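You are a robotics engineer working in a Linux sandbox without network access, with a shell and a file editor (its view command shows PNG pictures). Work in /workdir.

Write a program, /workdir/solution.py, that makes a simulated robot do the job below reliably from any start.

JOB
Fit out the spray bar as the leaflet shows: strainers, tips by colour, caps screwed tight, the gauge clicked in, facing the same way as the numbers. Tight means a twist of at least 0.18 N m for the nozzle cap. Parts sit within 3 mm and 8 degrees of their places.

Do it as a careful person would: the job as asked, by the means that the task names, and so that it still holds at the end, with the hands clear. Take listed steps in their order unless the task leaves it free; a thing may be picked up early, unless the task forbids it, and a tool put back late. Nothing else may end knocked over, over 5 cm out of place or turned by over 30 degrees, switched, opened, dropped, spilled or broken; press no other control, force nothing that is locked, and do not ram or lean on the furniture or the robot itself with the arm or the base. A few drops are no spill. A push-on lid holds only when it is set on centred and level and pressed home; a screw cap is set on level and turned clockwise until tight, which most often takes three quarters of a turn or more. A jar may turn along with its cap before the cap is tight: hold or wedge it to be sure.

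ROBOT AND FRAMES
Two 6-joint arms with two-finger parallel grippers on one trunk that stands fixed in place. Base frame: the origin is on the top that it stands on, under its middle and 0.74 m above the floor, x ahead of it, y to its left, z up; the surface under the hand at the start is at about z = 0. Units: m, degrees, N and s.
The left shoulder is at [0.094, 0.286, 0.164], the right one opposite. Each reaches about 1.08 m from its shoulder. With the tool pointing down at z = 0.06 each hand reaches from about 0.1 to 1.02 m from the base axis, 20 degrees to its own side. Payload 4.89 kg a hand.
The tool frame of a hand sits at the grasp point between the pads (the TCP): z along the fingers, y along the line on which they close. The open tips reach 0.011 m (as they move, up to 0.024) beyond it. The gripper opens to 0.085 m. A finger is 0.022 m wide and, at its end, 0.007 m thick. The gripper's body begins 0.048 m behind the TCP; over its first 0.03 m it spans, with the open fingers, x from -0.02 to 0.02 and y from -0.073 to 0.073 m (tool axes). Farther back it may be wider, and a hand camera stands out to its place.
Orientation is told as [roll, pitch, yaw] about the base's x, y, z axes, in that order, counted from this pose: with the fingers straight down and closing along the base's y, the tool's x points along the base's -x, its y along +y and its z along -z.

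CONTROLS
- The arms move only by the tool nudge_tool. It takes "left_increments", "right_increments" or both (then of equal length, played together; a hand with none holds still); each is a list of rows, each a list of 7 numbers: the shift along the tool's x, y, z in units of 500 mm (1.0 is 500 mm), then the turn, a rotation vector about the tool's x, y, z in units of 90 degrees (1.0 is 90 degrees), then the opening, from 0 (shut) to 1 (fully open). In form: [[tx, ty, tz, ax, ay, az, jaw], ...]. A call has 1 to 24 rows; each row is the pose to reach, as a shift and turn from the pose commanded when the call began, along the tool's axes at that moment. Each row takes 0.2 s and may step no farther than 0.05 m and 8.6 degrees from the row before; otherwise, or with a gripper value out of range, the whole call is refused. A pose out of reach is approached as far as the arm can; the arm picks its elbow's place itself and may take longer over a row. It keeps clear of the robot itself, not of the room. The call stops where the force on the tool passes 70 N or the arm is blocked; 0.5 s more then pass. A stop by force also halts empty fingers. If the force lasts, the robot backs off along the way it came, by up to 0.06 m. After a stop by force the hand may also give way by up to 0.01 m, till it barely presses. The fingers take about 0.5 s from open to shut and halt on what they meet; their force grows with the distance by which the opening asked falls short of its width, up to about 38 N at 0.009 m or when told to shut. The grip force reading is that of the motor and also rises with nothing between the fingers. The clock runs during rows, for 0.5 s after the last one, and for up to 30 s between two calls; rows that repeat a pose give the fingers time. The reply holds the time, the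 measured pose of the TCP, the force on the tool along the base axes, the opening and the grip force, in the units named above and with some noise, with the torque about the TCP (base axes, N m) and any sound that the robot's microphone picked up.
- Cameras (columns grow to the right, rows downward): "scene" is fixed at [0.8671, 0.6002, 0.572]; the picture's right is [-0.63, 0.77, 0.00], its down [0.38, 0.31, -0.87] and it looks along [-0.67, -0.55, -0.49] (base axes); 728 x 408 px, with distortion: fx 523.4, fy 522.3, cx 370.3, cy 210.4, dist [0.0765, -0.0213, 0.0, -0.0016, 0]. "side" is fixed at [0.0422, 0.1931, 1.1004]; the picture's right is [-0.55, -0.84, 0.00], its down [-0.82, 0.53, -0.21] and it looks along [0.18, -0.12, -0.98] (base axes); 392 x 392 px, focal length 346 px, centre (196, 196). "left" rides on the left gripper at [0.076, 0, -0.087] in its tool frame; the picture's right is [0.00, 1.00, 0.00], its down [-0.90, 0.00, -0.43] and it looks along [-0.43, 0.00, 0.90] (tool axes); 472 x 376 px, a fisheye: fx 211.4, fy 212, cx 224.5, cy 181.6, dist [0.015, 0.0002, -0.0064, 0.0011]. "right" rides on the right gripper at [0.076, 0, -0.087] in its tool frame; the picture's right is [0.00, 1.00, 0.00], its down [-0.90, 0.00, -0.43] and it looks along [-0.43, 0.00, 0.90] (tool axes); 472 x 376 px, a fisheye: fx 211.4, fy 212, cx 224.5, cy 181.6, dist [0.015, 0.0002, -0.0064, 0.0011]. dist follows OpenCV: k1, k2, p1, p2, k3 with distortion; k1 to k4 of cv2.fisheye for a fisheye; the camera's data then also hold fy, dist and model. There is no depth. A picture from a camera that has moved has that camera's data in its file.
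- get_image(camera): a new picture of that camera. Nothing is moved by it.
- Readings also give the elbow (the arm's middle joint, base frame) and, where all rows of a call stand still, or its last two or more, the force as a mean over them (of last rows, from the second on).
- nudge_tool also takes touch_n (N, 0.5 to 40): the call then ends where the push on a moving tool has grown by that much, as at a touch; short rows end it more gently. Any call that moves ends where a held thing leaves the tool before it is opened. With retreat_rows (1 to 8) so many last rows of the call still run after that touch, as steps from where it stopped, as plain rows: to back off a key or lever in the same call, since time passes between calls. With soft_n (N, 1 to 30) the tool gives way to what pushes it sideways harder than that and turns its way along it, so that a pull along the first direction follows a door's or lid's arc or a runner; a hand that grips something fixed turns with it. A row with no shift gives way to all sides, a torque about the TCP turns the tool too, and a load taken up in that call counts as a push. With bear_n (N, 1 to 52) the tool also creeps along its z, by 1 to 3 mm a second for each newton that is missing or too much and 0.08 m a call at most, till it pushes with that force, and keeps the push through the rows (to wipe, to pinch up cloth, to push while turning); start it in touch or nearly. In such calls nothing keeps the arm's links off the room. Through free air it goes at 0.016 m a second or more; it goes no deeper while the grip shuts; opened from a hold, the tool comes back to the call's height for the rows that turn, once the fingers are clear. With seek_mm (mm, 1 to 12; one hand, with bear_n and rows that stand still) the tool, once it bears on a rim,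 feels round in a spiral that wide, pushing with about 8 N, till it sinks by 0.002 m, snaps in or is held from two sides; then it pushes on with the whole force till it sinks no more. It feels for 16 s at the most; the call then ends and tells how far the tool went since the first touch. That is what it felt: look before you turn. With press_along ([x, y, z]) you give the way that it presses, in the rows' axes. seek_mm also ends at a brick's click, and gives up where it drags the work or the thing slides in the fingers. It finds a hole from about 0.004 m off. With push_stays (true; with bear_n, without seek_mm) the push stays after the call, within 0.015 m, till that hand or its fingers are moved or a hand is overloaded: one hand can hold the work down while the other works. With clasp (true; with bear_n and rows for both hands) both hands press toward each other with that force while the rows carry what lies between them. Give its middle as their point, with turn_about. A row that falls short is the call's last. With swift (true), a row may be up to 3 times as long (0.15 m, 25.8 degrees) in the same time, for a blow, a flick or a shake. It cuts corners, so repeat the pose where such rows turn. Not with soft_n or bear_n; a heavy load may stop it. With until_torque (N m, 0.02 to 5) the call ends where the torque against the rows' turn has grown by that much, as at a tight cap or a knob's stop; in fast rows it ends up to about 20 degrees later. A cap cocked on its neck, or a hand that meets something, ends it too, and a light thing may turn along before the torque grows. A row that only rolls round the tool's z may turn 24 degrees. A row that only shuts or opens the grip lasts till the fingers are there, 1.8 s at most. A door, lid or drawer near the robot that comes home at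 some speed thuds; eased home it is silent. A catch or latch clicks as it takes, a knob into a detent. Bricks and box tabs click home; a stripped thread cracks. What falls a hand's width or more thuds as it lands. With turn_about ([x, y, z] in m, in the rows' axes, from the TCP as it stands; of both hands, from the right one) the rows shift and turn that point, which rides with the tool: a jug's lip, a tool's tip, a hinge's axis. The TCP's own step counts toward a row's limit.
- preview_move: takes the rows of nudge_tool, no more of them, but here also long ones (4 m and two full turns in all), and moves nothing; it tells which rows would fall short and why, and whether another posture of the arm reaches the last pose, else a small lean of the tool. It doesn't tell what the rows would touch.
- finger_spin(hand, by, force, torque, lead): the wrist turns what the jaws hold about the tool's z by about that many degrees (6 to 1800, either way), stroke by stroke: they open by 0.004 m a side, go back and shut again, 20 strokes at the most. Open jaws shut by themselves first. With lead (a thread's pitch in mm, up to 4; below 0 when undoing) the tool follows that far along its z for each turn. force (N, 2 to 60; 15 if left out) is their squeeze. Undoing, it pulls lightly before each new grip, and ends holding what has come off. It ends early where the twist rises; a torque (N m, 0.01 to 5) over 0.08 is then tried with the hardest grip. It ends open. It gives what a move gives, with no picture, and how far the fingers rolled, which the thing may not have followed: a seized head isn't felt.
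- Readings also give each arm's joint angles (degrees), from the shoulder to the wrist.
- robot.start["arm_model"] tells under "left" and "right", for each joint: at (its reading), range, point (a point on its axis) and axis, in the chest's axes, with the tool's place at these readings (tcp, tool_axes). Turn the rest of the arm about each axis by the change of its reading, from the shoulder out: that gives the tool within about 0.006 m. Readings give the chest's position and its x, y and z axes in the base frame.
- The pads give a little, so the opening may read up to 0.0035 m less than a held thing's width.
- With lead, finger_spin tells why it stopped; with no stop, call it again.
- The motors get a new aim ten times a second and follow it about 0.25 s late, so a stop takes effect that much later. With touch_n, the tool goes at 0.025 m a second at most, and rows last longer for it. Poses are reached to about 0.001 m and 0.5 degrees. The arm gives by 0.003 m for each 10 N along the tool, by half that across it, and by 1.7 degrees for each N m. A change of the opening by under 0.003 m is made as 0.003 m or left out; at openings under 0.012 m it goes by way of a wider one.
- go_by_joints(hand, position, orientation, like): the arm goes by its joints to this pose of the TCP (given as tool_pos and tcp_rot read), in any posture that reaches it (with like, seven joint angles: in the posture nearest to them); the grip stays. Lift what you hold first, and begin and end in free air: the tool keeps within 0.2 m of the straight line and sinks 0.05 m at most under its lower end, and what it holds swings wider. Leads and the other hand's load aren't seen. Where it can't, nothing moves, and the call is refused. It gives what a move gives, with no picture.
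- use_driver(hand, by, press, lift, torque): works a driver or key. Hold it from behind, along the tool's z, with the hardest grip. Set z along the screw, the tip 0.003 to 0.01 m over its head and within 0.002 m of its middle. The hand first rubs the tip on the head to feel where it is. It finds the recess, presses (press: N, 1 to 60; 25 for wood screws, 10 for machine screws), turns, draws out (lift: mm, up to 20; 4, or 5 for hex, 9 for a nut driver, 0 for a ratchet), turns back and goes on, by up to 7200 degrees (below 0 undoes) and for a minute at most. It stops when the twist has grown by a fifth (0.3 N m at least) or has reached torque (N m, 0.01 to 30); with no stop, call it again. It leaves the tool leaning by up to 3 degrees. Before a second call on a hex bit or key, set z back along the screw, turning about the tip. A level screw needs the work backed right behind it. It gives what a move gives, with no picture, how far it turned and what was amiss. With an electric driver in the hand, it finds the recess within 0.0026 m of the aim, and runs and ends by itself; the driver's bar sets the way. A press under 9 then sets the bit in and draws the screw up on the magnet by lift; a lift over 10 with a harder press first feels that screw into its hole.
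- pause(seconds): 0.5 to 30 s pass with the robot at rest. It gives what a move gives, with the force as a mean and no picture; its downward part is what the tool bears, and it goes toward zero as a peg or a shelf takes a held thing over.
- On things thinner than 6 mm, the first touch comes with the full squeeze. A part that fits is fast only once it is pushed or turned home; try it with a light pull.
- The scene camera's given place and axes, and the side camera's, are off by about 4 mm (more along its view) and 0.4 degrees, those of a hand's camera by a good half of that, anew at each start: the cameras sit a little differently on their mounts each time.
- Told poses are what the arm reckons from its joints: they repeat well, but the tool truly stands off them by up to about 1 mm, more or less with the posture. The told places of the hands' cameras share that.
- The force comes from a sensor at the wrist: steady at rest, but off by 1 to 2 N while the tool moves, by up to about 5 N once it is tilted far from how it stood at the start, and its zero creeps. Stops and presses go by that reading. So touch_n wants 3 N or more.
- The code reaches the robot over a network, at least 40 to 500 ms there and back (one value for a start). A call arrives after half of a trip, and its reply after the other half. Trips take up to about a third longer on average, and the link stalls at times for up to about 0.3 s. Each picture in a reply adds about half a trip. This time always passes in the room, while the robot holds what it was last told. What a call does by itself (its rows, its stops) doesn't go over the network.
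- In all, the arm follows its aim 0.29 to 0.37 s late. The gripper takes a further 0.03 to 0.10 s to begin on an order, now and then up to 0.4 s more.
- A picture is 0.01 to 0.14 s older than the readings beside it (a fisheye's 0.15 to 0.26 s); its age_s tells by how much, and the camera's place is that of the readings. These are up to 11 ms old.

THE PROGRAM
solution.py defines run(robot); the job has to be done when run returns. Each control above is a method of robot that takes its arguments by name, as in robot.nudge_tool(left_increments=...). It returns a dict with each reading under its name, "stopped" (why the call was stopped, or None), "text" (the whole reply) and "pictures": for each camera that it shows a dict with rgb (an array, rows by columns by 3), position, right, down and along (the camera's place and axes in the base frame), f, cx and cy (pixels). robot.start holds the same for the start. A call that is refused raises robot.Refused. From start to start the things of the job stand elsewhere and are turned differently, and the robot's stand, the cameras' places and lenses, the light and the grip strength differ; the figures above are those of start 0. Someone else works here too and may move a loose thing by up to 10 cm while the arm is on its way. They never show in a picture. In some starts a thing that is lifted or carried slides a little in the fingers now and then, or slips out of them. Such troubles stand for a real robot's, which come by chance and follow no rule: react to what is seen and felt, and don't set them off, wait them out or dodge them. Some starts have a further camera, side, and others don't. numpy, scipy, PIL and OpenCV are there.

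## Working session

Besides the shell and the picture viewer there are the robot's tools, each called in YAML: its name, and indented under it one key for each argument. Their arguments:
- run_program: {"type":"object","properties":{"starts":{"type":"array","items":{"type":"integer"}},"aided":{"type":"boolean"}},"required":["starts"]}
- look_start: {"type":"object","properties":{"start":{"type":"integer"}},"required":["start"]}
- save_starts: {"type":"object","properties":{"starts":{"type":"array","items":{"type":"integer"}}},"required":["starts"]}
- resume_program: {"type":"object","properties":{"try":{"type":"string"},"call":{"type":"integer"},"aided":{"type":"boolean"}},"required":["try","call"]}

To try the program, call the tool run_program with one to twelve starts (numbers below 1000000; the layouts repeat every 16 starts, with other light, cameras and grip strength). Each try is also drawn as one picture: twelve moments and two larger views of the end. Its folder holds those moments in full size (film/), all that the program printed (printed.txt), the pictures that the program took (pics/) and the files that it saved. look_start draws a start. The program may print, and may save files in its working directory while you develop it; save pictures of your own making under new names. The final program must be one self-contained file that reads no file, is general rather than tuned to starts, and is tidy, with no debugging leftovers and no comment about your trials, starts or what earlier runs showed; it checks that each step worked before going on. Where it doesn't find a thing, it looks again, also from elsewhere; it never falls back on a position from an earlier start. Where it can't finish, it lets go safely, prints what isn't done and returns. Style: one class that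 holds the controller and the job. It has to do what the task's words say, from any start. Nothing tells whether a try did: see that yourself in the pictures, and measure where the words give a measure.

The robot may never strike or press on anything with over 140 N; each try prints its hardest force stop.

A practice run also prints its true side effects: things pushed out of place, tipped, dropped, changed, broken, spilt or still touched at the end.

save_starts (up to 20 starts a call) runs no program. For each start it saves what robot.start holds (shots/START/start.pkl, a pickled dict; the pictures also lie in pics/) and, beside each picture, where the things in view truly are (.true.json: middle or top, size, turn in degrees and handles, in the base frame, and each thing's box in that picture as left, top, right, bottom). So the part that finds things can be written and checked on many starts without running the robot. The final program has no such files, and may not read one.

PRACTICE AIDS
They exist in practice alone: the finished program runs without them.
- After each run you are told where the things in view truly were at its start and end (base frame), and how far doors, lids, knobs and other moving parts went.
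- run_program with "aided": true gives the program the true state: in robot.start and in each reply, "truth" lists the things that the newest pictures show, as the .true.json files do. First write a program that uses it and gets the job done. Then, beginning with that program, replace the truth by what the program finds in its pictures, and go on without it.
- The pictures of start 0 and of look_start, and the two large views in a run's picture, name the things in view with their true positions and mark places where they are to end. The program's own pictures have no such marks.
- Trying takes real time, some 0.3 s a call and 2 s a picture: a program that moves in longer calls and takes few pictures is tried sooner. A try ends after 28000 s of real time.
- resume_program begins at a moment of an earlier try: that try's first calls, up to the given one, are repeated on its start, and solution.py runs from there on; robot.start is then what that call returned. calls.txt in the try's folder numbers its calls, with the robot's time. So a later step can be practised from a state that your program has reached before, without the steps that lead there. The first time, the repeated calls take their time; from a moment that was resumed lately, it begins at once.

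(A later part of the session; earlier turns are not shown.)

run_program:
  starts: [96,97,98,99,100,101,102,103,104,105,106,107]
  aided: false

```text
start 96: the program ran to its end; ended at 1129 s after 345 calls; force stops 0; side effects: none; picture: runs/023_start96/film.png
truly, at the start (base frame, m): nozzle strainer middle [0.185, 0.381, 0.012], turned -31.0 degrees; spray tip middle [0.345, 0.271, 0.018], turned -90.0 degrees; nozzle strainer middle [0.396, 0.356, 0.012], turned 11.0 degrees; spray tip middle [0.321, 0.422, 0.009], turned 70.0 degrees; nozzle strainer middle [0.156, 0.131, 0.012], turned 176.0 degrees; spray tip middle [0.42, 0.239, 0.012], turned 71.0 degrees; nozzle strainer middle [0.182, 0.234, 0.012], turned 30.0 degrees; spray tip middle [0.495, 0.237, 0.012], turned 176.0 degrees; nozzle cap middle [0.182, -0.168, 0.01], turned 21.0 degrees; nozzle cap middle [0.199, -0.384, 0.018], turned -96.0 degrees; nozzle cap middle [0.277, -0.344, 0.018], turned -85.0 degrees; nozzle cap middle [0.259, -0.403, 0.018], turned -74.0 degrees; pressure gauge middle [0.449, -0.082, 0.011], turned 140.0 degrees; leaflet middle [0.641, 0.008, 0.133], turned -89.0 degrees; black tip block middle [0.345, 0.295, 0.006], turned -90.0 degrees; white strainer block middle [0.255, 0.295, 0.007], turned -90.0 degrees
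truly, at the end (base frame, m): nozzle strainer middle [0.3, -0.11, 0.066], turned 14.0 degrees; spray tip middle [0.3, 0.084, 0.084], turned -13.0 degrees; nozzle strainer middle [0.3, 0.085, 0.066], turned -17.0 degrees; spray tip middle [0.3, 0.019, 0.084], turned -96.0 degrees; spray tip middle [0.3, -0.045, 0.084], turned 41.0 degrees; nozzle strainer middle [0.3, 0.019, 0.066], turned -46.0 degrees; spray tip middle [0.3, -0.11, 0.084], turned -161.0 degrees; nozzle cap middle [0.3, 0.02, 0.074], turned 69.0 degrees; nozzle cap middle [0.3, 0.085, 0.074], turned -114.0 degrees; nozzle cap middle [0.3, -0.045, 0.074], turned -95.0 degrees; nozzle cap middle [0.3, -0.11, 0.074], turned 174.0 degrees; pressure gauge middle [0.3, -0.172, 0.095], turned -90.0 degrees; blue gauge block middle [0.425, -0.32, 0.011], turned -90.0 degrees; black tip block middle [0.345, 0.295, 0.006], turned -90.0 degrees; white kitting board middle [0.238, -0.364, 0.006], turned -107.0 degrees; white strainer block middle [0.255, 0.295, 0.007], turned -90.0 degrees
left 0 setbacks 0

start 97: the program ran to its end; ended at 1059 s after 330 calls; force stops 0; side effects: none; picture: runs/023_start97/film.png
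truly, at the start (base frame, m): nozzle strainer middle [0.27, 0.512, 0.012], turned 139.0 degrees; spray tip middle [0.422, 0.351, 0.012], turned -45.0 degrees; nozzle strainer middle [0.106, 0.229, 0.012], turned -84.0 degrees; spray tip middle [0.349, 0.537, 0.012], turned 14.0 degrees; nozzle strainer middle [0.255, 0.321, 0.017], turned -90.0 degrees; spray tip middle [0.345, 0.273, 0.018], turned -90.0 degrees; nozzle strainer middle [0.191, 0.201, 0.012], turned -171.0 degrees; spray tip middle [0.398, 0.276, 0.012], turned 114.0 degrees; nozzle cap middle [0.216, -0.163, 0.018], turned 6.0 degrees; nozzle cap middle [0.191, -0.369, 0.01], turned -118.0 degrees; nozzle cap middle [0.282, -0.177, 0.018], turned -95.0 degrees; nozzle cap middle [0.259, -0.372, 0.01], turned 94.0 degrees; pressure gauge middle [0.488, -0.341, 0.011], turned 169.0 degrees; leaflet middle [0.539, 0.056, 0.133], turned -89.0 degrees; black tip block middle [0.345, 0.345, 0.006], turned -90.0 degrees; blue gauge block middle [0.425, -0.27, 0.011], turned -90.0 degrees
truly, at the end (base frame, m): nozzle strainer middle [0.3, -0.06, 0.066], turned 76.0 degrees; spray tip middle [0.3, 0.135, 0.084], turned -46.0 degrees; nozzle strainer middle [0.3, 0.005, 0.066], turned -45.0 degrees; spray tip middle [0.3, 0.07, 0.084], turned 178.0 degrees; nozzle strainer middle [0.301, 0.135, 0.066], turned -75.0 degrees; spray tip middle [0.3, 0.004, 0.084], turned 104.0 degrees; nozzle strainer middle [0.3, 0.07, 0.066], turned -154.0 degrees; spray tip middle [0.3, -0.06, 0.084], turned -37.0 degrees; nozzle cap middle [0.3, 0.135, 0.074], turned 120.0 degrees; nozzle cap middle [0.3, 0.005, 0.074], turned -96.0 degrees; nozzle cap middle [0.3, -0.06, 0.074], turned -38.0 degrees; nozzle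 cap middle [0.3, 0.07, 0.074], turned 96.0 degrees; pressure gauge middle [0.301, -0.122, 0.095], turned -90.0 degrees; black tip block middle [0.345, 0.345, 0.006], turned -90.0 degrees; blue gauge block middle [0.425, -0.27, 0.011], turned -90.0 degrees; white strainer block middle [0.255, 0.345, 0.007], turned -90.0 degrees
left 0 setbacks 0

start 98: the program ran to its end; ended at 1399 s after 424 calls; force stops 0; side effects: none; picture: runs/023_start98/film.png
truly, at the start (base frame, m): nozzle strainer middle [0.097, 0.239, 0.017], turned -56.0 degrees; spray tip middle [0.381, 0.15, 0.012], turned -75.0 degrees; nozzle strainer middle [0.123, 0.199, 0.017], turned -56.0 degrees; spray tip middle [0.227, 0.328, 0.012], turned -75.0 degrees; nozzle strainer middle [0.15, 0.159, 0.017], turned -56.0 degrees; spray tip middle [0.275, 0.095, 0.012], turned -76.0 degrees; nozzle strainer middle [0.2, 0.066, 0.008], turned -168.0 degrees; spray tip middle [0.356, 0.266, 0.012], turned 128.0 degrees; nozzle cap middle [0.363, -0.261, 0.01], turned -19.0 degrees; nozzle cap middle [0.171, -0.37, 0.018], turned 167.0 degrees; nozzle cap middle [0.239, -0.348, 0.018], turned -72.0 degrees; nozzle cap middle [0.478, -0.417, 0.01], turned 72.0 degrees; pressure gauge middle [0.434, -0.273, 0.011], turned 16.0 degrees; leaflet middle [0.596, -0.154, 0.133], turned -91.0 degrees; black tip block middle [0.295, 0.245, 0.006], turned -90.0 degrees; blue gauge block middle [0.375, -0.37, 0.011], turned -90.0 degrees
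truly, at the end (base frame, m): spray tip middle [0.25, -0.159, 0.084], turned -4.0 degrees; spray tip middle [0.25, -0.031, 0.084], turned 135.0 degrees; spray tip middle [0.25, -0.095, 0.084], turned 88.0 degrees; spray tip middle [0.25, 0.035, 0.084], turned -8.0 degrees; nozzle cap middle [0.25, -0.16, 0.074], turned -22.0 degrees; nozzle cap middle [0.25, 0.035, 0.074], turned 130.0 degrees; nozzle cap middle [0.25, -0.03, 0.074], turned -117.0 degrees; nozzle cap middle [0.25, -0.095, 0.074], turned -167.0 degrees; pressure gauge middle [0.251, -0.221, 0.095], turned -90.0 degrees; blue gauge block middle [0.375, -0.37, 0.011], turned -90.0 degrees; white kitting board middle [0.206, -0.377, 0.006], turned -94.0 degrees; black tip block middle [0.295, 0.245, 0.006], turned -90.0 degrees
left 0 setbacks 2

start 99: the program ran to its end; ended at 1069 s after 319 calls; force stops 0; side effects: none; picture: runs/023_start99/film.png
truly, at the start (base frame, m): nozzle strainer middle [0.18, 0.359, 0.012], turned -4.0 degrees; spray tip middle [0.439, 0.236, 0.018], turned -91.0 degrees; nozzle strainer middle [0.276, 0.296, 0.017], turned -94.0 degrees; spray tip middle [0.475, 0.333, 0.011], turned 67.0 degrees; nozzle strainer middle [0.272, 0.248, 0.017], turned -94.0 degrees; spray tip middle [0.357, 0.178, 0.012], turned 11.0 degrees; nozzle strainer middle [0.113, 0.147, 0.012], turned 3.0 degrees; spray tip middle [0.356, 0.247, 0.012], turned 23.0 degrees; nozzle cap middle [0.262, -0.199, 0.01], turned 21.0 degrees; nozzle cap middle [0.05, -0.26, 0.01], turned 106.0 degrees; nozzle cap middle [0.326, -0.345, 0.018], turned 85.0 degrees; nozzle cap middle [0.189, -0.461, 0.01], turned 129.0 degrees; pressure gauge middle [0.433, -0.374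, 0.035], turned 92.0 degrees; leaflet middle [0.596, -0.026, 0.133], turned -86.0 degrees; black tip block middle [0.439, 0.26, 0.006], turned -91.0 degrees; white strainer block middle [0.274, 0.272, 0.007], turned -94.0 degrees
truly, at the end (base frame, m): spray tip middle [0.301, 0.085, 0.084], turned 13.0 degrees; nozzle strainer middle [0.3, 0.02, 0.066], turned -171.0 degrees; spray tip middle [0.3, 0.02, 0.084], turned 69.0 degrees; nozzle strainer middle [0.3, 0.085, 0.066], turned -67.0 degrees; spray tip middle [0.3, -0.045, 0.084], turned 115.0 degrees; nozzle strainer middle [0.3, -0.045, 0.066], turned -60.0 degrees; spray tip middle [0.3, -0.111, 0.084], turned 82.0 degrees; nozzle cap middle [0.3, -0.045, 0.074], turned -118.0 degrees; nozzle cap middle [0.3, -0.11, 0.074], turned 9.0 degrees; nozzle cap middle [0.3, 0.085, 0.074], turned 123.0 degrees; nozzle cap middle [0.3, 0.02, 0.074], turned -159.0 degrees; pressure gauge middle [0.3, -0.172, 0.095], turned -90.0 degrees; blue gauge block middle [0.425, -0.32, 0.011], turned -90.0 degrees; white kitting board middle [0.295, -0.32, 0.006], turned -90.0 degrees; black tip block middle [0.439, 0.26, 0.006], turned -91.0 degrees; white strainer block middle [0.274, 0.272, 0.007], turned -94.0 degrees
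left 0 setbacks 0

start 100: the program ran to its end; ended at 1160 s after 349 calls; force stops 0; side effects: none; picture: runs/023_start100/film.png
truly, at the start (base frame, m): nozzle strainer middle [0.189, 0.394, 0.017], turned -68.0 degrees; spray tip middle [0.343, 0.198, 0.018], turned -51.0 degrees; nozzle strainer middle [0.207, 0.349, 0.017], turned -68.0 degrees; spray tip middle [0.324, 0.436, 0.012], turned 93.0 degrees; nozzle strainer middle [0.175, 0.293, 0.008], turned 143.0 degrees; spray tip middle [0.386, 0.076, 0.012], turned 179.0 degrees; nozzle strainer middle [0.18, 0.187, 0.012], turned -159.0 degrees; spray tip middle [0.508, 0.259, 0.012], turned 99.0 degrees; nozzle cap middle [0.233, -0.094, 0.01], turned 150.0 degrees; nozzle cap middle [0.283, -0.345, 0.018], turned 16.0 degrees; nozzle cap middle [0.247, -0.206, 0.01], turned -91.0 degrees; nozzle cap middle [0.344, -0.368, 0.018], turned 26.0 degrees; pressure gauge middle [0.474, -0.406, 0.011], turned 117.0 degrees; leaflet middle [0.593, -0.108, 0.133], turned -89.0 degrees; black tip block middle [0.339, 0.27, 0.006], turned -87.0 degrees; blue gauge block middle [0.425, -0.32, 0.011], turned -90.0 degrees
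truly, at the end (base frame, m): spray tip middle [0.3, 0.085, 0.084], turned 129.0 degrees; nozzle strainer middle [0.3, 0.085, 0.066], turned -84.0 degrees; spray tip middle [0.301, 0.02, 0.084], turned -87.0 degrees; nozzle strainer middle [0.3, -0.11, 0.066], turned -74.0 degrees; spray tip middle [0.3, -0.045, 0.084], turned 0.0 degrees; nozzle strainer middle [0.3, 0.02, 0.066], turned 88.0 degrees; spray tip middle [0.3, -0.111, 0.084], turned -37.0 degrees; nozzle cap middle [0.3, 0.085, 0.074], turned -30.0 degrees; nozzle cap middle [0.3, -0.11, 0.074], turned 77.0 degrees; nozzle cap middle [0.3, 0.02, 0.074], turned 38.0 degrees; nozzle cap middle [0.3, -0.045, 0.074], turned 140.0 degrees; pressure gauge middle [0.301, -0.172, 0.095], turned -90.0 degrees; blue gauge block middle [0.425, -0.32, 0.011], turned -90.0 degrees; white kitting board middle [0.297, -0.345, 0.006], turned -102.0 degrees; black tip block middle [0.339, 0.269, 0.006], turned -87.0 degrees; white strainer block middle [0.216, 0.327, 0.007], turned -68.0 degrees
left 0 setbacks 0

start 101: the program ran to its end; ended at 1267 s after 396 calls; force stops 0; side effects: none; picture: runs/023_start101/film.png
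truly, at the start (base frame, m): nozzle strainer middle [0.301, 0.429, 0.012], turned -154.0 degrees; spray tip middle [0.278, 0.175, 0.012], turned -33.0 degrees; nozzle strainer middle [0.276, 0.225, 0.012], turned 97.0 degrees; spray tip middle [0.532, 0.358, 0.012], turned -78.0 degrees; nozzle strainer middle [0.16, 0.247, 0.017], turned -68.0 degrees; spray tip middle [0.424, 0.225, 0.012], turned 74.0 degrees; nozzle strainer middle [0.177, 0.202, 0.017], turned -68.0 degrees; spray tip middle [0.542, 0.271, 0.012], turned -39.0 degrees; nozzle cap middle [0.201, -0.289, 0.018], turned -117.0 degrees; nozzle cap middle [0.181, -0.364, 0.018], turned 69.0 degrees; nozzle cap middle [0.288, -0.265, 0.01], turned 21.0 degrees; nozzle cap middle [0.414, -0.431, 0.01], turned -103.0 degrees; pressure gauge middle [0.557, -0.336, 0.011], turned 125.0 degrees; leaflet middle [0.583, 0.014, 0.133], turned -83.0 degrees; blue gauge block middle [0.425, -0.32, 0.011], turned -90.0 degrees; black tip block middle [0.345, 0.295, 0.006], turned -90.0 degrees
truly, at the end (base frame, m): nozzle strainer middle [0.3, -0.045, 0.066], turned 26.0 degrees; spray tip middle [0.3, 0.085, 0.084], turned -139.0 degrees; nozzle strainer middle [0.3, 0.02, 0.066], turned -43.0 degrees; spray tip middle [0.3, 0.02, 0.084], turned -169.0 degrees; nozzle strainer middle [0.3, -0.11, 0.066], turned -12.0 degrees; spray tip middle [0.3, -0.045, 0.084], turned -17.0 degrees; nozzle strainer middle [0.3, 0.085, 0.066], turned -146.0 degrees; spray tip middle [0.3, -0.11, 0.084], turned -99.0 degrees; nozzle cap middle [0.3, 0.085, 0.074], turned -3.0 degrees; nozzle cap middle [0.3, 0.02, 0.074], turned -168.0 degrees; nozzle cap middle [0.3, -0.11, 0.074], turned -60.0 degrees; nozzle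 cap middle [0.3, -0.045, 0.074], turned -43.0 degrees; pressure gauge middle [0.3, -0.172, 0.095], turned -90.0 degrees; blue gauge block middle [0.425, -0.32, 0.011], turned -90.0 degrees; black tip block middle [0.345, 0.295, 0.006], turned -90.0 degrees; white kitting board middle [0.215, -0.331, 0.006], turned -117.0 degrees
left 0 setbacks 2

start 102: the program ran to its end; ended at 1633 s after 509 calls; force stops 1, the hardest at 70 N; side effects: none; picture: runs/023_start102/film.png
truly, at the start (base frame, m): nozzle strainer middle [0.211, 0.419, 0.012], turned -94.0 degrees; spray tip middle [0.345, 0.271, 0.018], turned -90.0 degrees; nozzle strainer middle [0.154, 0.332, 0.012], turned -170.0 degrees; spray tip middle [0.497, 0.351, 0.012], turned -175.0 degrees; nozzle strainer middle [0.255, 0.271, 0.017], turned -90.0 degrees; spray tip middle [0.345, 0.223, 0.018], turned -90.0 degrees; nozzle strainer middle [0.032, 0.135, 0.012], turned -19.0 degrees; spray tip middle [0.399, 0.296, 0.012], turned -25.0 degrees; nozzle cap middle [0.129, -0.23, 0.018], turned -27.0 degrees; nozzle cap middle [0.183, -0.382, 0.01], turned -63.0 degrees; nozzle cap middle [0.242, -0.217, 0.018], turned 121.0 degrees; nozzle cap middle [0.362, -0.407, 0.01], turned 86.0 degrees; pressure gauge middle [0.335, -0.318, 0.011], turned 144.0 degrees; leaflet middle [0.569, -0.082, 0.133], turned -90.0 degrees; black tip block middle [0.345, 0.295, 0.006], turned -90.0 degrees; blue gauge block middle [0.395, -0.252, 0.011], turned -70.0 degrees
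truly, at the end (base frame, m): nozzle strainer middle [0.3, -0.045, 0.066], turned -126.0 degrees; spray tip middle [0.3, 0.085, 0.084], turned -31.0 degrees; spray tip middle [0.3, 0.019, 0.084], turned 96.0 degrees; spray tip middle [0.3, -0.045, 0.084], turned 104.0 degrees; nozzle strainer middle [0.3, -0.11, 0.066], turned -122.0 degrees; spray tip middle [0.299, -0.11, 0.084], turned 154.0 degrees; nozzle cap middle [0.3, -0.045, 0.074], turned 19.0 degrees; nozzle cap middle [0.3, 0.02, 0.074], turned -36.0 degrees; nozzle cap middle [0.3, -0.11, 0.074], turned 176.0 degrees; nozzle cap middle [0.3, 0.085, 0.074], turned -109.0 degrees; pressure gauge middle [0.301, -0.172, 0.095], turned -91.0 degrees; black tip block middle [0.345, 0.295, 0.006], turned -90.0 degrees; blue gauge block middle [0.395, -0.252, 0.011], turned -70.0 degrees; white strainer block middle [0.255, 0.295, 0.007], turned -90.0 degrees
left 0 setbacks 6

start 103: the program ran to its end; ended at 1160 s after 395 calls; force stops 0; side effects: none; picture: runs/023_start103/film.png
truly, at the start (base frame, m): nozzle strainer middle [0.182, 0.319, 0.012], turned -113.0 degrees; spray tip middle [0.168, 0.044, 0.012], turned 176.0 degrees; nozzle strainer middle [0.14, 0.109, 0.012], turned 156.0 degrees; spray tip middle [0.243, 0.331, 0.012], turned 119.0 degrees; nozzle strainer middle [0.154, 0.198, 0.012], turned -85.0 degrees; spray tip middle [0.32, 0.106, 0.009], turned -91.0 degrees; nozzle strainer middle [0.129, 0.021, 0.012], turned -5.0 degrees; spray tip middle [0.417, 0.207, 0.009], turned 88.0 degrees; nozzle cap middle [0.075, -0.263, 0.01], turned -57.0 degrees; nozzle cap middle [0.273, -0.439, 0.018], turned -75.0 degrees; nozzle cap middle [0.336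, -0.413, 0.018], turned -65.0 degrees; nozzle cap middle [0.362, -0.548, 0.01], turned 155.0 degrees; pressure gauge middle [0.539, -0.324, 0.011], turned -90.0 degrees; leaflet middle [0.582, -0.063, 0.133], turned -83.0 degrees; blue gauge block middle [0.425, -0.42, 0.011], turned -90.0 degrees; black tip block middle [0.359, 0.201, 0.006], turned -84.0 degrees
truly, at the end (base frame, m): nozzle strainer middle [0.3, -0.209, 0.066], turned -69.0 degrees; spray tip middle [0.301, -0.015, 0.084], turned -65.0 degrees; nozzle strainer middle [0.301, -0.015, 0.066], turned 32.0 degrees; spray tip middle [0.3, -0.081, 0.084], turned 163.0 degrees; nozzle strainer middle [0.3, -0.145, 0.066], turned -53.0 degrees; spray tip middle [0.3, -0.145, 0.084], turned 70.0 degrees; nozzle strainer middle [0.3, -0.08, 0.066], turned -63.0 degrees; spray tip middle [0.3, -0.21, 0.084], turned 33.0 degrees; nozzle cap middle [0.3, -0.21, 0.074], turned -49.0 degrees; nozzle cap middle [0.3, -0.08, 0.074], turned 57.0 degrees; nozzle cap middle [0.3, -0.015, 0.074], turned 115.0 degrees; nozzle cap middle [0.3, -0.145, 0.074], turned -166.0 degrees; pressure gauge middle [0.3, -0.272, 0.095], turned -91.0 degrees; blue gauge block middle [0.425, -0.42, 0.011], turned -90.0 degrees; white kitting board middle [0.301, -0.406, 0.006], turned -86.0 degrees
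left 0 setbacks 0

start 104: the program ran to its end; ended at 987 s after 335 calls; force stops 0; side effects: none; picture: runs/023_start104/film.png
truly, at the start (base frame, m): nozzle strainer middle [0.23, 0.435, 0.012], turned 106.0 degrees; spray tip middle [0.424, 0.256, 0.012], turned 7.0 degrees; nozzle strainer middle [0.195, 0.229, 0.012], turned -72.0 degrees; spray tip middle [0.521, 0.311, 0.012], turned -25.0 degrees; nozzle strainer middle [0.255, 0.271, 0.017], turned -90.0 degrees; spray tip middle [0.409, 0.084, 0.012], turned -44.0 degrees; nozzle strainer middle [0.118, 0.073, 0.012], turned 54.0 degrees; spray tip middle [0.414, 0.332, 0.012], turned -66.0 degrees; nozzle cap middle [0.098, -0.229, 0.01], turned -54.0 degrees; nozzle cap middle [0.317, -0.46, 0.01], turned -135.0 degrees; nozzle cap middle [0.305, -0.274, 0.018], turned -41.0 degrees; nozzle cap middle [0.326, -0.351, 0.018], turned -57.0 degrees; pressure gauge middle [0.409, -0.181, 0.011], turned 99.0 degrees; leaflet middle [0.578, 0.011, 0.133], turned -87.0 degrees; black tip block middle [0.345, 0.295, 0.006], turned -90.0 degrees; blue gauge block middle [0.425, -0.32, 0.011], turned -90.0 degrees
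truly, at the end (base frame, m): nozzle strainer middle [0.301, -0.045, 0.066], turned -93.0 degrees; spray tip middle [0.3, -0.11, 0.084], turned 112.0 degrees; nozzle strainer middle [0.3, 0.02, 0.066], turned 19.0 degrees; spray tip middle [0.3, 0.02, 0.084], turned 4.0 degrees; nozzle strainer middle [0.3, 0.085, 0.066], turned -45.0 degrees; spray tip middle [0.3, -0.045, 0.084], turned -4.0 degrees; nozzle strainer middle [0.3, -0.11, 0.066], turned -51.0 degrees; spray tip middle [0.299, 0.085, 0.084], turned -51.0 degrees; nozzle cap middle [0.3, -0.11, 0.074], turned -31.0 degrees; nozzle cap middle [0.3, -0.045, 0.074], turned -41.0 degrees; nozzle cap middle [0.3, 0.02, 0.074], turned 87.0 degrees; nozzle cap middle [0.3, 0.085, 0.074], turned -152.0 degrees; pressure gauge middle [0.3, -0.172, 0.095], turned -90.0 degrees; blue gauge block middle [0.425, -0.32, 0.011], turned -90.0 degrees; black tip block middle [0.345, 0.295, 0.006], turned -90.0 degrees; white kitting board middle [0.295, -0.32, 0.006], turned -90.0 degrees
left 0 setbacks 0

start 105: the program ran to its end; ended at 1005 s after 326 calls; force stops 0; side effects: none; picture: runs/023_start105/film.png
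truly, at the start (base frame, m): nozzle strainer middle [0.35, 0.4, 0.012], turned -155.0 degrees; spray tip middle [0.308, 0.202, 0.018], turned -96.0 degrees; nozzle strainer middle [0.054, 0.295, 0.012], turned 42.0 degrees; spray tip middle [0.349, 0.47, 0.012], turned -100.0 degrees; nozzle strainer middle [0.064, 0.227, 0.012], turned 104.0 degrees; spray tip middle [0.303, 0.154, 0.018], turned -96.0 degrees; nozzle strainer middle [0.223, 0.176, 0.012], turned -21.0 degrees; spray tip middle [0.288, 0.45, 0.012], turned 163.0 degrees; nozzle cap middle [0.009, -0.224, 0.01], turned 122.0 degrees; nozzle cap middle [0.301, -0.482, 0.01], turned 26.0 degrees; nozzle cap middle [0.276, -0.289, 0.018], turned -68.0 degrees; nozzle cap middle [0.367, -0.398, 0.01], turned -115.0 degrees; pressure gauge middle [0.327, -0.211, 0.011], turned 29.0 degrees; leaflet middle [0.522, 0.065, 0.133], turned -79.0 degrees; blue gauge block middle [0.375, -0.32, 0.011], turned -90.0 degrees
truly, at the end (base frame, m): nozzle strainer middle [0.25, -0.11, 0.066], turned 8.0 degrees; spray tip middle [0.25, 0.085, 0.084], turned -126.0 degrees; nozzle strainer middle [0.25, 0.02, 0.066], turned -15.0 degrees; spray tip middle [0.25, 0.021, 0.084], turned 80.0 degrees; nozzle strainer middle [0.25, -0.045, 0.066], turned 178.0 degrees; spray tip middle [0.25, -0.045, 0.084], turned 99.0 degrees; nozzle strainer middle [0.25, 0.085, 0.066], turned -83.0 degrees; spray tip middle [0.25, -0.11, 0.084], turned -48.0 degrees; nozzle cap middle [0.25, -0.045, 0.074], turned 161.0 degrees; nozzle cap middle [0.25, 0.085, 0.074], turned -177.0 degrees; nozzle cap middle [0.25, 0.02, 0.074], turned 30.0 degrees; nozzle cap middle [0.25, -0.11, 0.074], turned -31.0 degrees; pressure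 gauge middle [0.25, -0.172, 0.095], turned -90.0 degrees; blue gauge block middle [0.375, -0.32, 0.011], turned -90.0 degrees; white kitting board middle [0.245, -0.32, 0.006], turned -90.0 degrees
left 0 setbacks 0

start 106: the program ran to its end; ended at 1059 s after 325 calls; force stops 0; side effects: none; picture: runs/023_start106/film.png
truly, at the start (base frame, m): nozzle strainer middle [0.237, 0.4, 0.012], turned 81.0 degrees; spray tip middle [0.44, 0.253, 0.012], turned -30.0 degrees; nozzle strainer middle [0.259, 0.306, 0.012], turned -111.0 degrees; spray tip middle [0.294, 0.397, 0.012], turned 79.0 degrees; nozzle strainer middle [0.144, 0.204, 0.017], turned -83.0 degrees; spray tip middle [0.392, 0.133, 0.012], turned 82.0 degrees; nozzle strainer middle [0.239, 0.163, 0.012], turned -84.0 degrees; spray tip middle [0.41, 0.315, 0.012], turned -130.0 degrees; nozzle cap middle [0.102, -0.195, 0.01], turned -18.0 degrees; nozzle cap middle [0.166, -0.344, 0.01], turned -54.0 degrees; nozzle cap middle [0.328, -0.262, 0.01], turned 85.0 degrees; nozzle cap middle [0.334, -0.381, 0.018], turned -58.0 degrees; pressure gauge middle [0.406, -0.193, 0.011], turned 42.0 degrees; leaflet middle [0.612, 0.039, 0.133], turned -92.0 degrees; blue gauge block middle [0.425, -0.32, 0.011], turned -90.0 degrees
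truly, at the end (base frame, m): nozzle strainer middle [0.3, -0.045, 0.066], turned 119.0 degrees; spray tip middle [0.3, -0.11, 0.084], turned 36.0 degrees; nozzle strainer middle [0.3, -0.11, 0.066], turned 95.0 degrees; spray tip middle [0.299, 0.02, 0.084], turned 109.0 degrees; spray tip middle [0.3, -0.045, 0.084], turned 6.0 degrees; nozzle strainer middle [0.3, 0.02, 0.066], turned 108.0 degrees; spray tip middle [0.3, 0.084, 0.084], turned -86.0 degrees; nozzle cap middle [0.3, -0.045, 0.074], turned -12.0 degrees; nozzle cap middle [0.3, 0.02, 0.074], turned -137.0 degrees; nozzle cap middle [0.3, -0.11, 0.074], turned -47.0 degrees; nozzle cap middle [0.3, 0.085, 0.074], turned -100.0 degrees; pressure gauge middle [0.3, -0.172, 0.095], turned -90.0 degrees; blue gauge block middle [0.425, -0.32, 0.011], turned -90.0 degrees; white kitting board middle [0.303, -0.349, 0.006], turned -91.0 degrees; black tip block middle [0.345, 0.295, 0.006], turned -90.0 degrees
left 0 setbacks 0

start 107: the program ran to its end; ended at 1176 s after 381 calls; force stops 0; side effects: none; picture: runs/023_start107/film.png
truly, at the start (base frame, m): nozzle strainer middle [0.405, 0.411, 0.012], turned -143.0 degrees; spray tip middle [0.41, 0.232, 0.009], turned 91.0 degrees; nozzle strainer middle [0.167, 0.153, 0.017], turned -97.0 degrees; spray tip middle [0.442, 0.333, 0.012], turned 145.0 degrees; nozzle strainer middle [0.215, 0.111, 0.008], turned 100.0 degrees; spray tip middle [0.371, 0.111, 0.012], turned 136.0 degrees; nozzle strainer middle [0.252, 0.17, 0.012], turned -61.0 degrees; spray tip middle [0.492, 0.267, 0.012], turned -34.0 degrees; nozzle cap middle [0.22, -0.332, 0.018], turned 8.0 degrees; nozzle cap middle [0.332, -0.501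, 0.01], turned -129.0 degrees; nozzle cap middle [0.403, -0.268, 0.01], turned 50.0 degrees; nozzle cap middle [0.269, -0.384, 0.018], turned -71.0 degrees; pressure gauge middle [0.548, -0.31, 0.011], turned -39.0 degrees; leaflet middle [0.532, -0.006, 0.133], turned -88.0 degrees; blue gauge block middle [0.425, -0.37, 0.011], turned -90.0 degrees; black tip block middle [0.36, 0.267, 0.006], turned -93.0 degrees
truly, at the end (base frame, m): nozzle strainer middle [0.301, -0.03, 0.066], turned -67.0 degrees; spray tip middle [0.3, -0.161, 0.084], turned -37.0 degrees; nozzle strainer middle [0.3, 0.035, 0.066], turned 51.0 degrees; spray tip middle [0.3, -0.03, 0.084], turned -156.0 degrees; nozzle strainer middle [0.3, -0.161, 0.066], turned 90.0 degrees; spray tip middle [0.3, -0.095, 0.084], turned -164.0 degrees; spray tip middle [0.301, 0.035, 0.084], turned 86.0 degrees; nozzle cap middle [0.3, 0.035, 0.074], turned 64.0 degrees; nozzle cap middle [0.3, -0.16, 0.074], turned -117.0 degrees; nozzle cap middle [0.3, -0.095, 0.074], turned 145.0 degrees; nozzle cap middle [0.3, -0.03, 0.074], turned 123.0 degrees; pressure gauge middle [0.301, -0.222, 0.095], turned -91.0 degrees; blue gauge block middle [0.425, -0.37, 0.011], turned -90.0 degrees; white kitting board middle [0.246, -0.346, 0.006], turned -104.0 degrees; black tip block middle [0.36, 0.267, 0.006], turned -93.0 degrees
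left 0 setbacks 0
```

```bash
cd /workdir; cp -r src src_023; for r in 98 101 102; do echo "=== $r"; grep -B6 -A1 "SETBACK" runs/023_start$r/log.txt | cut -c1-250; done; grep -h "slow route\|leant\|Traceback" runs/023_*/log.txt | cut -c1-200
```

```text
=== 98
  452 c188 == red tip 4 try 0 real 832
  452 c188   plan left c0.1(0.1 0.0 0.0) lean0 w13 tilt 0>0 
  468 c194   inspect p51-52 [[-15, 81, -60], [-16, -101, -59]] base 52
  468 c194   locate red tip (382.5 149.9 12.0) t0 h0 m0.97 
  468 c194   plan left c0.1(0.1 0.0 0.0) lean0 w13 tilt 0>0 
  478 c197   closed op 0.0 off (-0.6 0.2 -0.6)
  478 c197 !! SETBACK the fingers missed the red tip.
  482 c199 == red tip 4 try 1 real 873
--
 1200 c358   upright socket (251.6 -221.9 74.1) m0.97 d (2.9 1.7 -0.4) 
 1205 c361     > stopped in row 12 (right hand): TOUCH on  F [0.3, 0.2, 0.8] op 0.0384
 1208 c361   lowered short 14.0 F [0.3, 0.2, 0.8]
 1212 c362   felt went (0.6 0.5 -1.9)
 1215 c363   felt went (2.6 -2.6 -14.7)
 1215 c364     > stopped in row 12 (right hand): the held thing left the tool;   F [6.0, 6.4, 8.2] op 0.0
 1218 c364 !! SETBACK the gauge slipped out of the fingers.
 1223 c366 == gauge 5 try 1 real 2296
=== 101
  266 c114   held d (0.0 -0.0 0.0) turn [0. 0. 0.] m0.99 tilt 0.2 
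  266 c114   upright mounted strainer (299.5 84.2 65.3) m0.96 d (-0.6 -0.4 -0.5) 
  270 c117     > stopped in row 15 (left hand): TOUCH on   F [0.8, 0.3, 0.3] op 0.0128
  274 c117   lowered short 3.2 F [0.8, 0.3, 0.3]
  274 c118     > stopped in row 2 (left hand): it sank and bears again, or is held from two sides;  the left tool went since the first touch: [-0.0025, 0.0006, 0.0006] F [0.1, -0.9, 1.4] op 0.0128
  282 c118   felt went (-2.5 0.3 0.8)
  282 c118 !! SETBACK the red tip doesn't go in.
  296 c123     > stopped in row 8 (left hand): TOUCH on t  F [0.8, 1.6, 1.6] op 0.0128
--
 1132 c348   upright socket (300.2 -171.8 74.1) m0.97 d (0.3 -0.0 -0.4) 
 1137 c351     > stopped in row 12 (right hand): TOUCH on  F [0.3, -0.3, 0.5] op 0.0397
 1140 c351   lowered short 13.5 F [0.3, -0.3, 0.5]
 1144 c352   felt went (2.8 -4.2 -3.3)
 1147 c353   felt went (4.0 -3.2 -2.5)
 1147 c353   fast False (6.7 -7.9 7.7)
 1147 c353 !! SETBACK the gauge doesn't go in.
 1162 c358     > stopped in row 10 (right hand): TOUCH on  F [-1.2, -0.4, 2.4] op 0.039
=== 102
  314 c125 == yellow tip 2 try 0 real 587
  314 c125   plan left c0.0(0.0 0.0 0.0) lean0 w13 tilt 0>0 
  321 c129   inspect p35-36 [[-14, -99, -60], [-14, 79, -60]] base 52
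  321 c129   locate yellow tip (497.3 350.1 12.1) t0 h0 m0.97 
  321 c129   plan left c0.0(0.0 0.0 0.0) lean0 w13 tilt 0>0 
  331 c132   closed op 0.0 off (0.8 -0.4 -0.2)
  331 c132 !! SETBACK the fingers missed the yellow tip.
  335 c134 == yellow tip 2 try 1 real 621
--
  367 c148   inspect p41-42 [[-18, -100, -59], [-18, 80, -59]] base 54
  367 c148   locate yellow tip (497.4 346.5 11.5) t41 h10 m0.91 
  367 c148   plan left c3.0(2.6 0.1 0.3) lean10 w13 tilt 33>10 
  380 c153   inspect p43-44 [[-19, -124, -58], [-20, 57, -58]] base 53
  380 c153   locate yellow tip (477.5 342.2 9.1) t108 h-140 m0.95 
  380 c153   plan left c11.9(4.1 2.5 0.3) lean90 w21 tilt 18>49 STAGE (185.0 115.0 11.4) t41
  380 c153 !! SETBACK the yellow tip isn't seen clearly.
  380 c153 == yellow tip 2 try 2 real 715
--
  428 c170   inspect p49-50 [[-12, 100, -60], [-13, -80, -60]] base 52
  428 c170   locate yellow tip (412.3 331.9 11.4) t41 h25 m0.92 
  428 c170   plan left c4.0(1.9 0.1 0.0) lean-10 w13 tilt 31>10 
  447 c176   inspect p51-52 [[-10, 102, -59], [-10, -79, -58]] base 52
  447 c176   locate yellow tip (386.0 325.2 11.6) t41 h2 m0.90 
  447 c176   plan left c3.8(3.4 0.1 0.3) lean10 w13 tilt 35>10 
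  447 c176 !! SETBACK the yellow tip isn't seen clearly.
  447 c176 == yellow tip 2 try 3 real 849
  447 c176   plan left c2.3(1.9 0.1 0.3) lean10 w13 tilt 35>10 
  457 c180   inspect p53-54 [[-26, -64, -79], [-18, 125, -58]] base 53
  457 c180   locate yellow tip (380.0 324.6 11.4) t41 h5 m0.98 
  457 c180   plan left c2.6(1.5 0.3 0.8) lean20 w13 tilt 30>20 
  467 c183   closed op 13.3 off (0.4 -0.4 0.1)
  470 c185     > stopped in row 12 (left hand): the held thing left the tool;   F [0.1, -0.5, -0.6] op 0.0
  473 c185 !! SETBACK the yellow tip slipped out of the fingers.
  473 c185 == yellow tip 2 try 4 real 890
--
  587 c222   plan left c13.1(0.9 2.9 0.3) lean90 w21 tilt 18>49 STAGE (185.0 115.0 11.4) t41
  593 c226   inspect p67-68 [[-27, 81, -84], [-18, -100, -60]] base 51
  593 c226   locate yellow tip (186.0 -65.4 9.1) t108 h91 m0.97 
  593 c226   plan left c13.1(0.9 2.9 0.3) lean90 w21 tilt 18>49 STAGE (185.0 115.0 11.4) t41
  603 c229   closed op 20.3 off (-0.2 -0.2 -0.3)
  611 c233     > stopped in row 8 (left hand): the held thing left the tool;   F [0.0, -2.1, -1.3] op 0.0
  613 c233 !! SETBACK the yellow tip slipped out of the fingers.
  617 c235 == yellow tip 2 try 6 real 1110
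--
 1528 c473   inspect p125-126 [[11, 119, -72], [-7, -80, -86]] base 50
 1528 c473   locate gauge (334.0 -317.9 10.9) t90 h-125 m0.96 
 1528 c473   dial [ 0. -0.  1.]
 1528 c473   plan right c8.3(5.2 1.9 1.2) lean-30 w40 tilt 60>41 
 1543 c476   closed op 40.0 off (0.3 0.0 -0.0)
 1543 c477     > stopped in row 6 (right hand): the held thing left the tool;   F [-0.4, 0.0, -0.1] op 0.0
 1545 c477 !! SETBACK the gauge slipped out of the fingers.
 1545 c477 == gauge 5 try 1 real 2911
 1121 c335   slow route 2.4 [[ -17.   31.   95.   75.   88.    2.]
  359 c172   slow route 1.8 [[ 27.   9. 123. 124. 106. 118.]
  264 c114   slow route 1.6 [[   2.    6.  126.  132.   90.   62.]
 1019 c315   slow route 2.8 [[  19.   21.  139.  177.  137. -114.]
```

View /workdir/runs/023_start102/film.png

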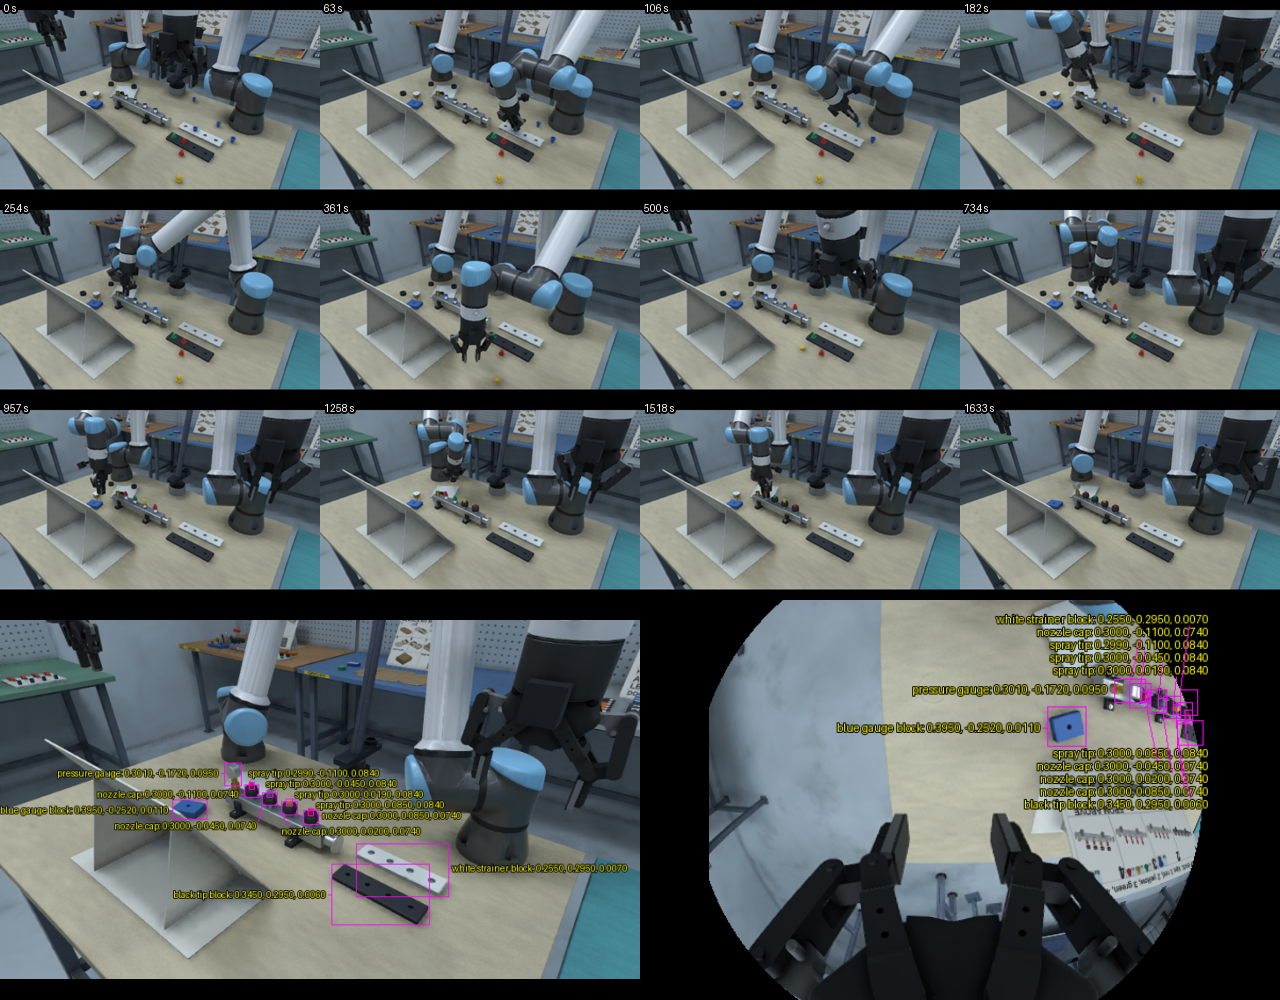

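```bash
cd /workdir && sed -n '/== gauge 5 try 0/,$p' runs/023_start98/log.txt | cut -c1-220; echo; sed -n '/== gauge 5 try 0/,$p' runs/023_start101/log.txt | cut -c1-220; echo; sed -n '/== gauge 5 try 0/,$p' runs/023_start102/log.txt | cut -c1-260; grep -n "70 N\|passed\|force" runs/023_start102/log.txt | cut -c1-300
```

```text
 1161 c343 == gauge 5 try 0 real 2193
 1161 c343   plan right c4.9(2.5 1.4 1.1) lean-30 w40 tilt 60>33 
 1171 c348   inspect p85-86 [[15, -119, -68], [16, 39, -98]] base 40
 1171 c348   locate gauge (434.3 -272.9 11.0) t90 h-75 m0.99 
 1171 c348   dial [ 0. -0. -1.]
 1171 c348   plan right c5.0(2.5 1.4 1.1) lean-30 w40 tilt 60>33 
 1184 c351   closed op 38.4 off (-0.6 0.2 0.2)
 1200 c358   inspect p87-88 [[-20, 42, -58], [-20, -38, -58]] base 23
 1200 c358   held d (0.0 -0.0 0.0) turn [ 0.  0. -0.] m0.95 tilt 0.3 
 1200 c358   upright socket (251.6 -221.9 74.1) m0.97 d (2.9 1.7 -0.4) 
 1205 c361     > stopped in row 12 (right hand): TOUCH on  F [0.3, 0.2, 0.8] op 0.0384
 1208 c361   lowered short 14.0 F [0.3, 0.2, 0.8]
 1212 c362   felt went (0.6 0.5 -1.9)
 1215 c363   felt went (2.6 -2.6 -14.7)
 1215 c364     > stopped in row 12 (right hand): the held thing left the tool;   F [6.0, 6.4, 8.2] op 0.0
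 1218 c364 !! SETBACK the gauge slipped out of the fingers.
 1223 c366 == gauge 5 try 1 real 2296
 1244 c376 stock p92 eyes ['(2.3 1.3 -1.1)', '(0.5 -0.3 -0.8)'] socket (251.6 -221.9 74.5) gau[490, -218]0.58
 1244 c376   plan right c5.3(0.0 0.3 0.0) lean-90 w40 tilt 0>0 STAGE (380.0 -105.0 11.0) t90
 1267 c381   inspect p93-94 [[-16, -100, -60], [-16, 120, -60]] base 52
 1267 c381   locate gauge (451.3 -203.9 16.7) t78 h151 m0.97 
 1267 c381   dial [-0.48 -0.88 -0.  ]
 1267 c381   plan right c22.7(2.6 2.4 4.8) lean-80 w22 tilt 2>41 STAGE (385.0 -75.0 22.4) t90
 1284 c386   inspect p95-96 [[-15, -80, -60], [-17, 100, -60]] base 55
 1284 c386   locate gauge (453.4 -204.1 16.7) t78 h152 m0.96 
 1284 c386   dial [-0.47 -0.88 -0.  ]
 1284 c386   plan right c21.2(1.1 2.4 4.8) lean-80 w22 tilt 2>41 STAGE (380.0 -80.0 22.4) t90
 1301 c389   closed op 22.1 off (-0.0 0.0 0.6)
 1312 c394     > stopped in row 11 (right hand): TOUCH on  F [1.2, -0.9, 0.6] op 0.0221
 1315 c394   lowered short -0.3 F [1.2, -0.9, 0.6]
 1319 c396 == gauge 5 try 2 real 2438
 1319 c396   plan right c6.5(1.8 3.1 1.6) lean-40 w40 tilt 34>57 
 1327 c400   inspect p97-98 [[16, -14, -89], [-14, 126, -59]] base 39
 1327 c400   locate gauge (379.2 -65.2 11.0) t90 h8 m0.98 
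 1327 c400   dial [ 0.  0. -1.]
 1327 c400   plan right c7.6(2.8 3.6 1.2) lean-50 w40 tilt 40>56 
 1340 c404   inspect p99-100 [[-9, 120, -57], [22, -60, -57]] base 52
 1340 c404   locate gauge (379.2 -64.4 11.0) t90 h9 m0.98 
 1340 c404   dial [ 0.  0. -1.]
 1340 c404   plan right c6.0(1.2 3.6 1.2) lean-50 w40 tilt 40>56 
 1355 c407   closed op 39.9 off (0.8 -0.2 0.0)
 1368 c413   inspect p101-102 [[-39, -78, -70], [-62, 4, -89]] base 24
 1368 c413   held d (0.1 0.1 0.1) turn [-0.   0.1  0. ] m0.96 tilt 0.3 
 1368 c413   upright socket (252.0 -221.9 74.1) m0.97 d (0.4 0.0 -0.4) 
 1373 c416     > stopped in row 10 (right hand): TOUCH on  F [-1.5, 1.7, 0.6] op 0.0399
 1376 c416   lowered short 14.5 F [-1.5, 1.7, 0.6]
 1379 c417   felt went (0.4 1.9 -2.2)
 1383 c418   felt went (0.2 0.0 -0.4)
 1383 c419     >  heard: snap F [-3.5, 2.0, 33.6] op 0.0397
 1386 c419   felt went (-1.1 0.5 -14.8)
 1386 c419   fast True (-0.3 2.0 -2.9)
 1398 c423 LEAFLET [] GAUGE []
 1398 c423 END real 2567 left 0

 1097 c335 == gauge 5 try 0 real 2056
 1097 c335   plan right c4.9(1.7 2.0 1.2) lean-40 w40 tilt 50>48 
 1105 c339   inspect p85-86 [[-8, 20, -56], [-7, -120, -56]] base 40
 1105 c339   locate gauge (558.0 -335.9 10.9) t90 h34 m0.98 
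 1105 c339   dial [ 0.  0. -1.]
 1105 c339   plan right c4.9(1.7 2.0 1.2) lean-40 w40 tilt 50>48 
 1120 c342   closed op 40.0 off (-0.5 0.0 0.9)
 1132 c348   inspect p87-88 [[-21, 65, -57], [-54, -5, -96]] base 23
 1132 c348   held d (-0.0 -0.1 -0.0) turn [ 0.3 -0.  -0.3] m0.90 tilt 0.6 
 1132 c348   upright socket (300.2 -171.8 74.1) m0.97 d (0.3 -0.0 -0.4) 
 1137 c351     > stopped in row 12 (right hand): TOUCH on  F [0.3, -0.3, 0.5] op 0.0397
 1140 c351   lowered short 13.5 F [0.3, -0.3, 0.5]
 1144 c352   felt went (2.8 -4.2 -3.3)
 1147 c353   felt went (4.0 -3.2 -2.5)
 1147 c353   fast False (6.7 -7.9 7.7)
 1147 c353 !! SETBACK the gauge doesn't go in.
 1162 c358     > stopped in row 10 (right hand): TOUCH on  F [-1.2, -0.4, 2.4] op 0.039
 1165 c358   lowered short 2.4 F [-1.2, -0.4, 2.4]
 1169 c360 == gauge 5 try 1 real 2197
 1169 c360   plan right c7.3(1.6 4.4 1.3) lean-50 w40 tilt 40>56 
 1174 c364   inspect p89-90 [[30, 40, -134], [-10, -120, -58]] base 41
 1174 c364   locate gauge (418.9 -199.1 10.9) t90 h9 m0.98 
 1174 c364   dial [ 0.  0. -1.]
 1174 c364   plan right c7.1(0.9 0.2 1.0) lean-80 w40 tilt 10>10 STAGE (185.0 -85.0 11.0) t90
 1188 c367   closed op 40.0 off (0.4 -0.1 -0.3)
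 1198 c371     > stopped in row 10 (right hand): TOUCH on  F [1.0, -0.2, 0.1] op 0.04
 1202 c371   lowered short -0.3 F [1.0, -0.2, 0.1]
 1205 c373 == gauge 5 try 2 real 2257
 1205 c373   plan right c5.9(1.9 3.5 0.5) lean-50 w40 tilt 40>56 
 1212 c377   inspect p91-92 [[-9, -41, -57], [22, 81, -57]] base 37
 1212 c377   locate gauge (184.8 -85.5 10.9) t90 h92 m0.98 
 1212 c377   dial [-0.  0. -1.]
 1212 c377   plan right c5.9(1.9 3.5 0.5) lean-50 w40 tilt 40>56 
 1227 c380   closed op 40.0 off (0.5 -0.2 0.1)
 1243 c387   inspect p93-94 [[-39, -78, -69], [-62, 5, -89]] base 24
 1243 c387   held d (-0.0 0.0 -0.0) turn [-0.1  0.   0.1] m0.96 tilt 0.5 
 1243 c387   upright socket (300.4 -172.0 74.2) m0.97 d (0.2 -0.2 -0.3) 
 1248 c390     > stopped in row 13 (right hand): TOUCH on  F [-1.5, 1.0, 1.1] op 0.04
 1251 c390   lowered short 11.5 F [-1.5, 1.0, 1.1]
 1251 c391     >  heard: snap F [-2.1, 0.6, 24.7] op 0.04
 1254 c391   felt went (0.4 -0.4 -11.9)
 1254 c391   fast True (0.3 0.8 -0.4)
 1266 c395 LEAFLET [] GAUGE []
 1266 c395 END real 2350 left 0

 1521 c469 == gauge 5 try 0 real 2887
 1521 c469   plan right c7.9(3.3 3.0 1.6) lean-40 w40 tilt 50>57 
 1528 c473   inspect p125-126 [[11, 119, -72], [-7, -80, -86]] base 50
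 1528 c473   locate gauge (334.0 -317.9 10.9) t90 h-125 m0.96 
 1528 c473   dial [ 0. -0.  1.]
 1528 c473   plan right c8.3(5.2 1.9 1.2) lean-30 w40 tilt 60>41 
 1543 c476   closed op 40.0 off (0.3 0.0 -0.0)
 1543 c477     > stopped in row 6 (right hand): the held thing left the tool;   F [-0.4, 0.0, -0.1] op 0.0
 1545 c477 !! SETBACK the gauge slipped out of the fingers.
 1545 c477 == gauge 5 try 1 real 2911
 1563 c486 stock p130 eyes ['(1.3 2.9 -0.7)', '(0.4 -1.1 -4.2)'] socket (298.9 -173.7 74.5) gau[382, -334]0.97
 1563 c486   plan right c6.3(1.7 3.4 1.2) lean-40 w40 tilt 50>48 
 1581 c491   inspect p131-132 [[-7, -120, -56], [-8, 20, -56]] base 38
 1581 c491   locate gauge (383.2 -332.4 10.9) t90 h-63 m0.98 
 1581 c491   dial [ 0. -0. -1.]
 1581 c491   plan right c6.3(1.7 3.4 1.2) lean-40 w40 tilt 50>48 
 1596 c494   closed op 40.0 off (-0.2 -0.1 0.2)
 1608 c500   inspect p133-134 [[-54, 5, -97], [-21, -65, -56]] base 23
 1608 c500   held d (0.0 0.0 0.0) turn [-0.  0.  0.] m0.96 tilt 0.3 
 1608 c500   upright socket (301.7 -171.2 74.1) m0.96 d (2.8 2.5 -0.4) 
 1613 c503     > stopped in row 15 (right hand): TOUCH on  F [-3.1, -1.7, 0.1] op 0.04
 1617 c503   lowered short 10.6 F [-3.1, -1.7, 0.1]
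 1617 c504     >  heard: snap F [-3.4, -1.2, 30.9] op 0.04
 1620 c504   felt went (0.9 -0.2 -11.1)
 1620 c504   fast True (0.1 -0.5 -0.5)
 1633 c508 LEAFLET [] GAUGE []
 1633 c508 END real 3004 left 0
223: 1194 c411     > the force on the tool passed its limit at 70 N (the readings are from after the stop);  fingers rolled: 340.0|strokes: 3 F [-0.3, 0.0, -0.2] op 0.0333
```

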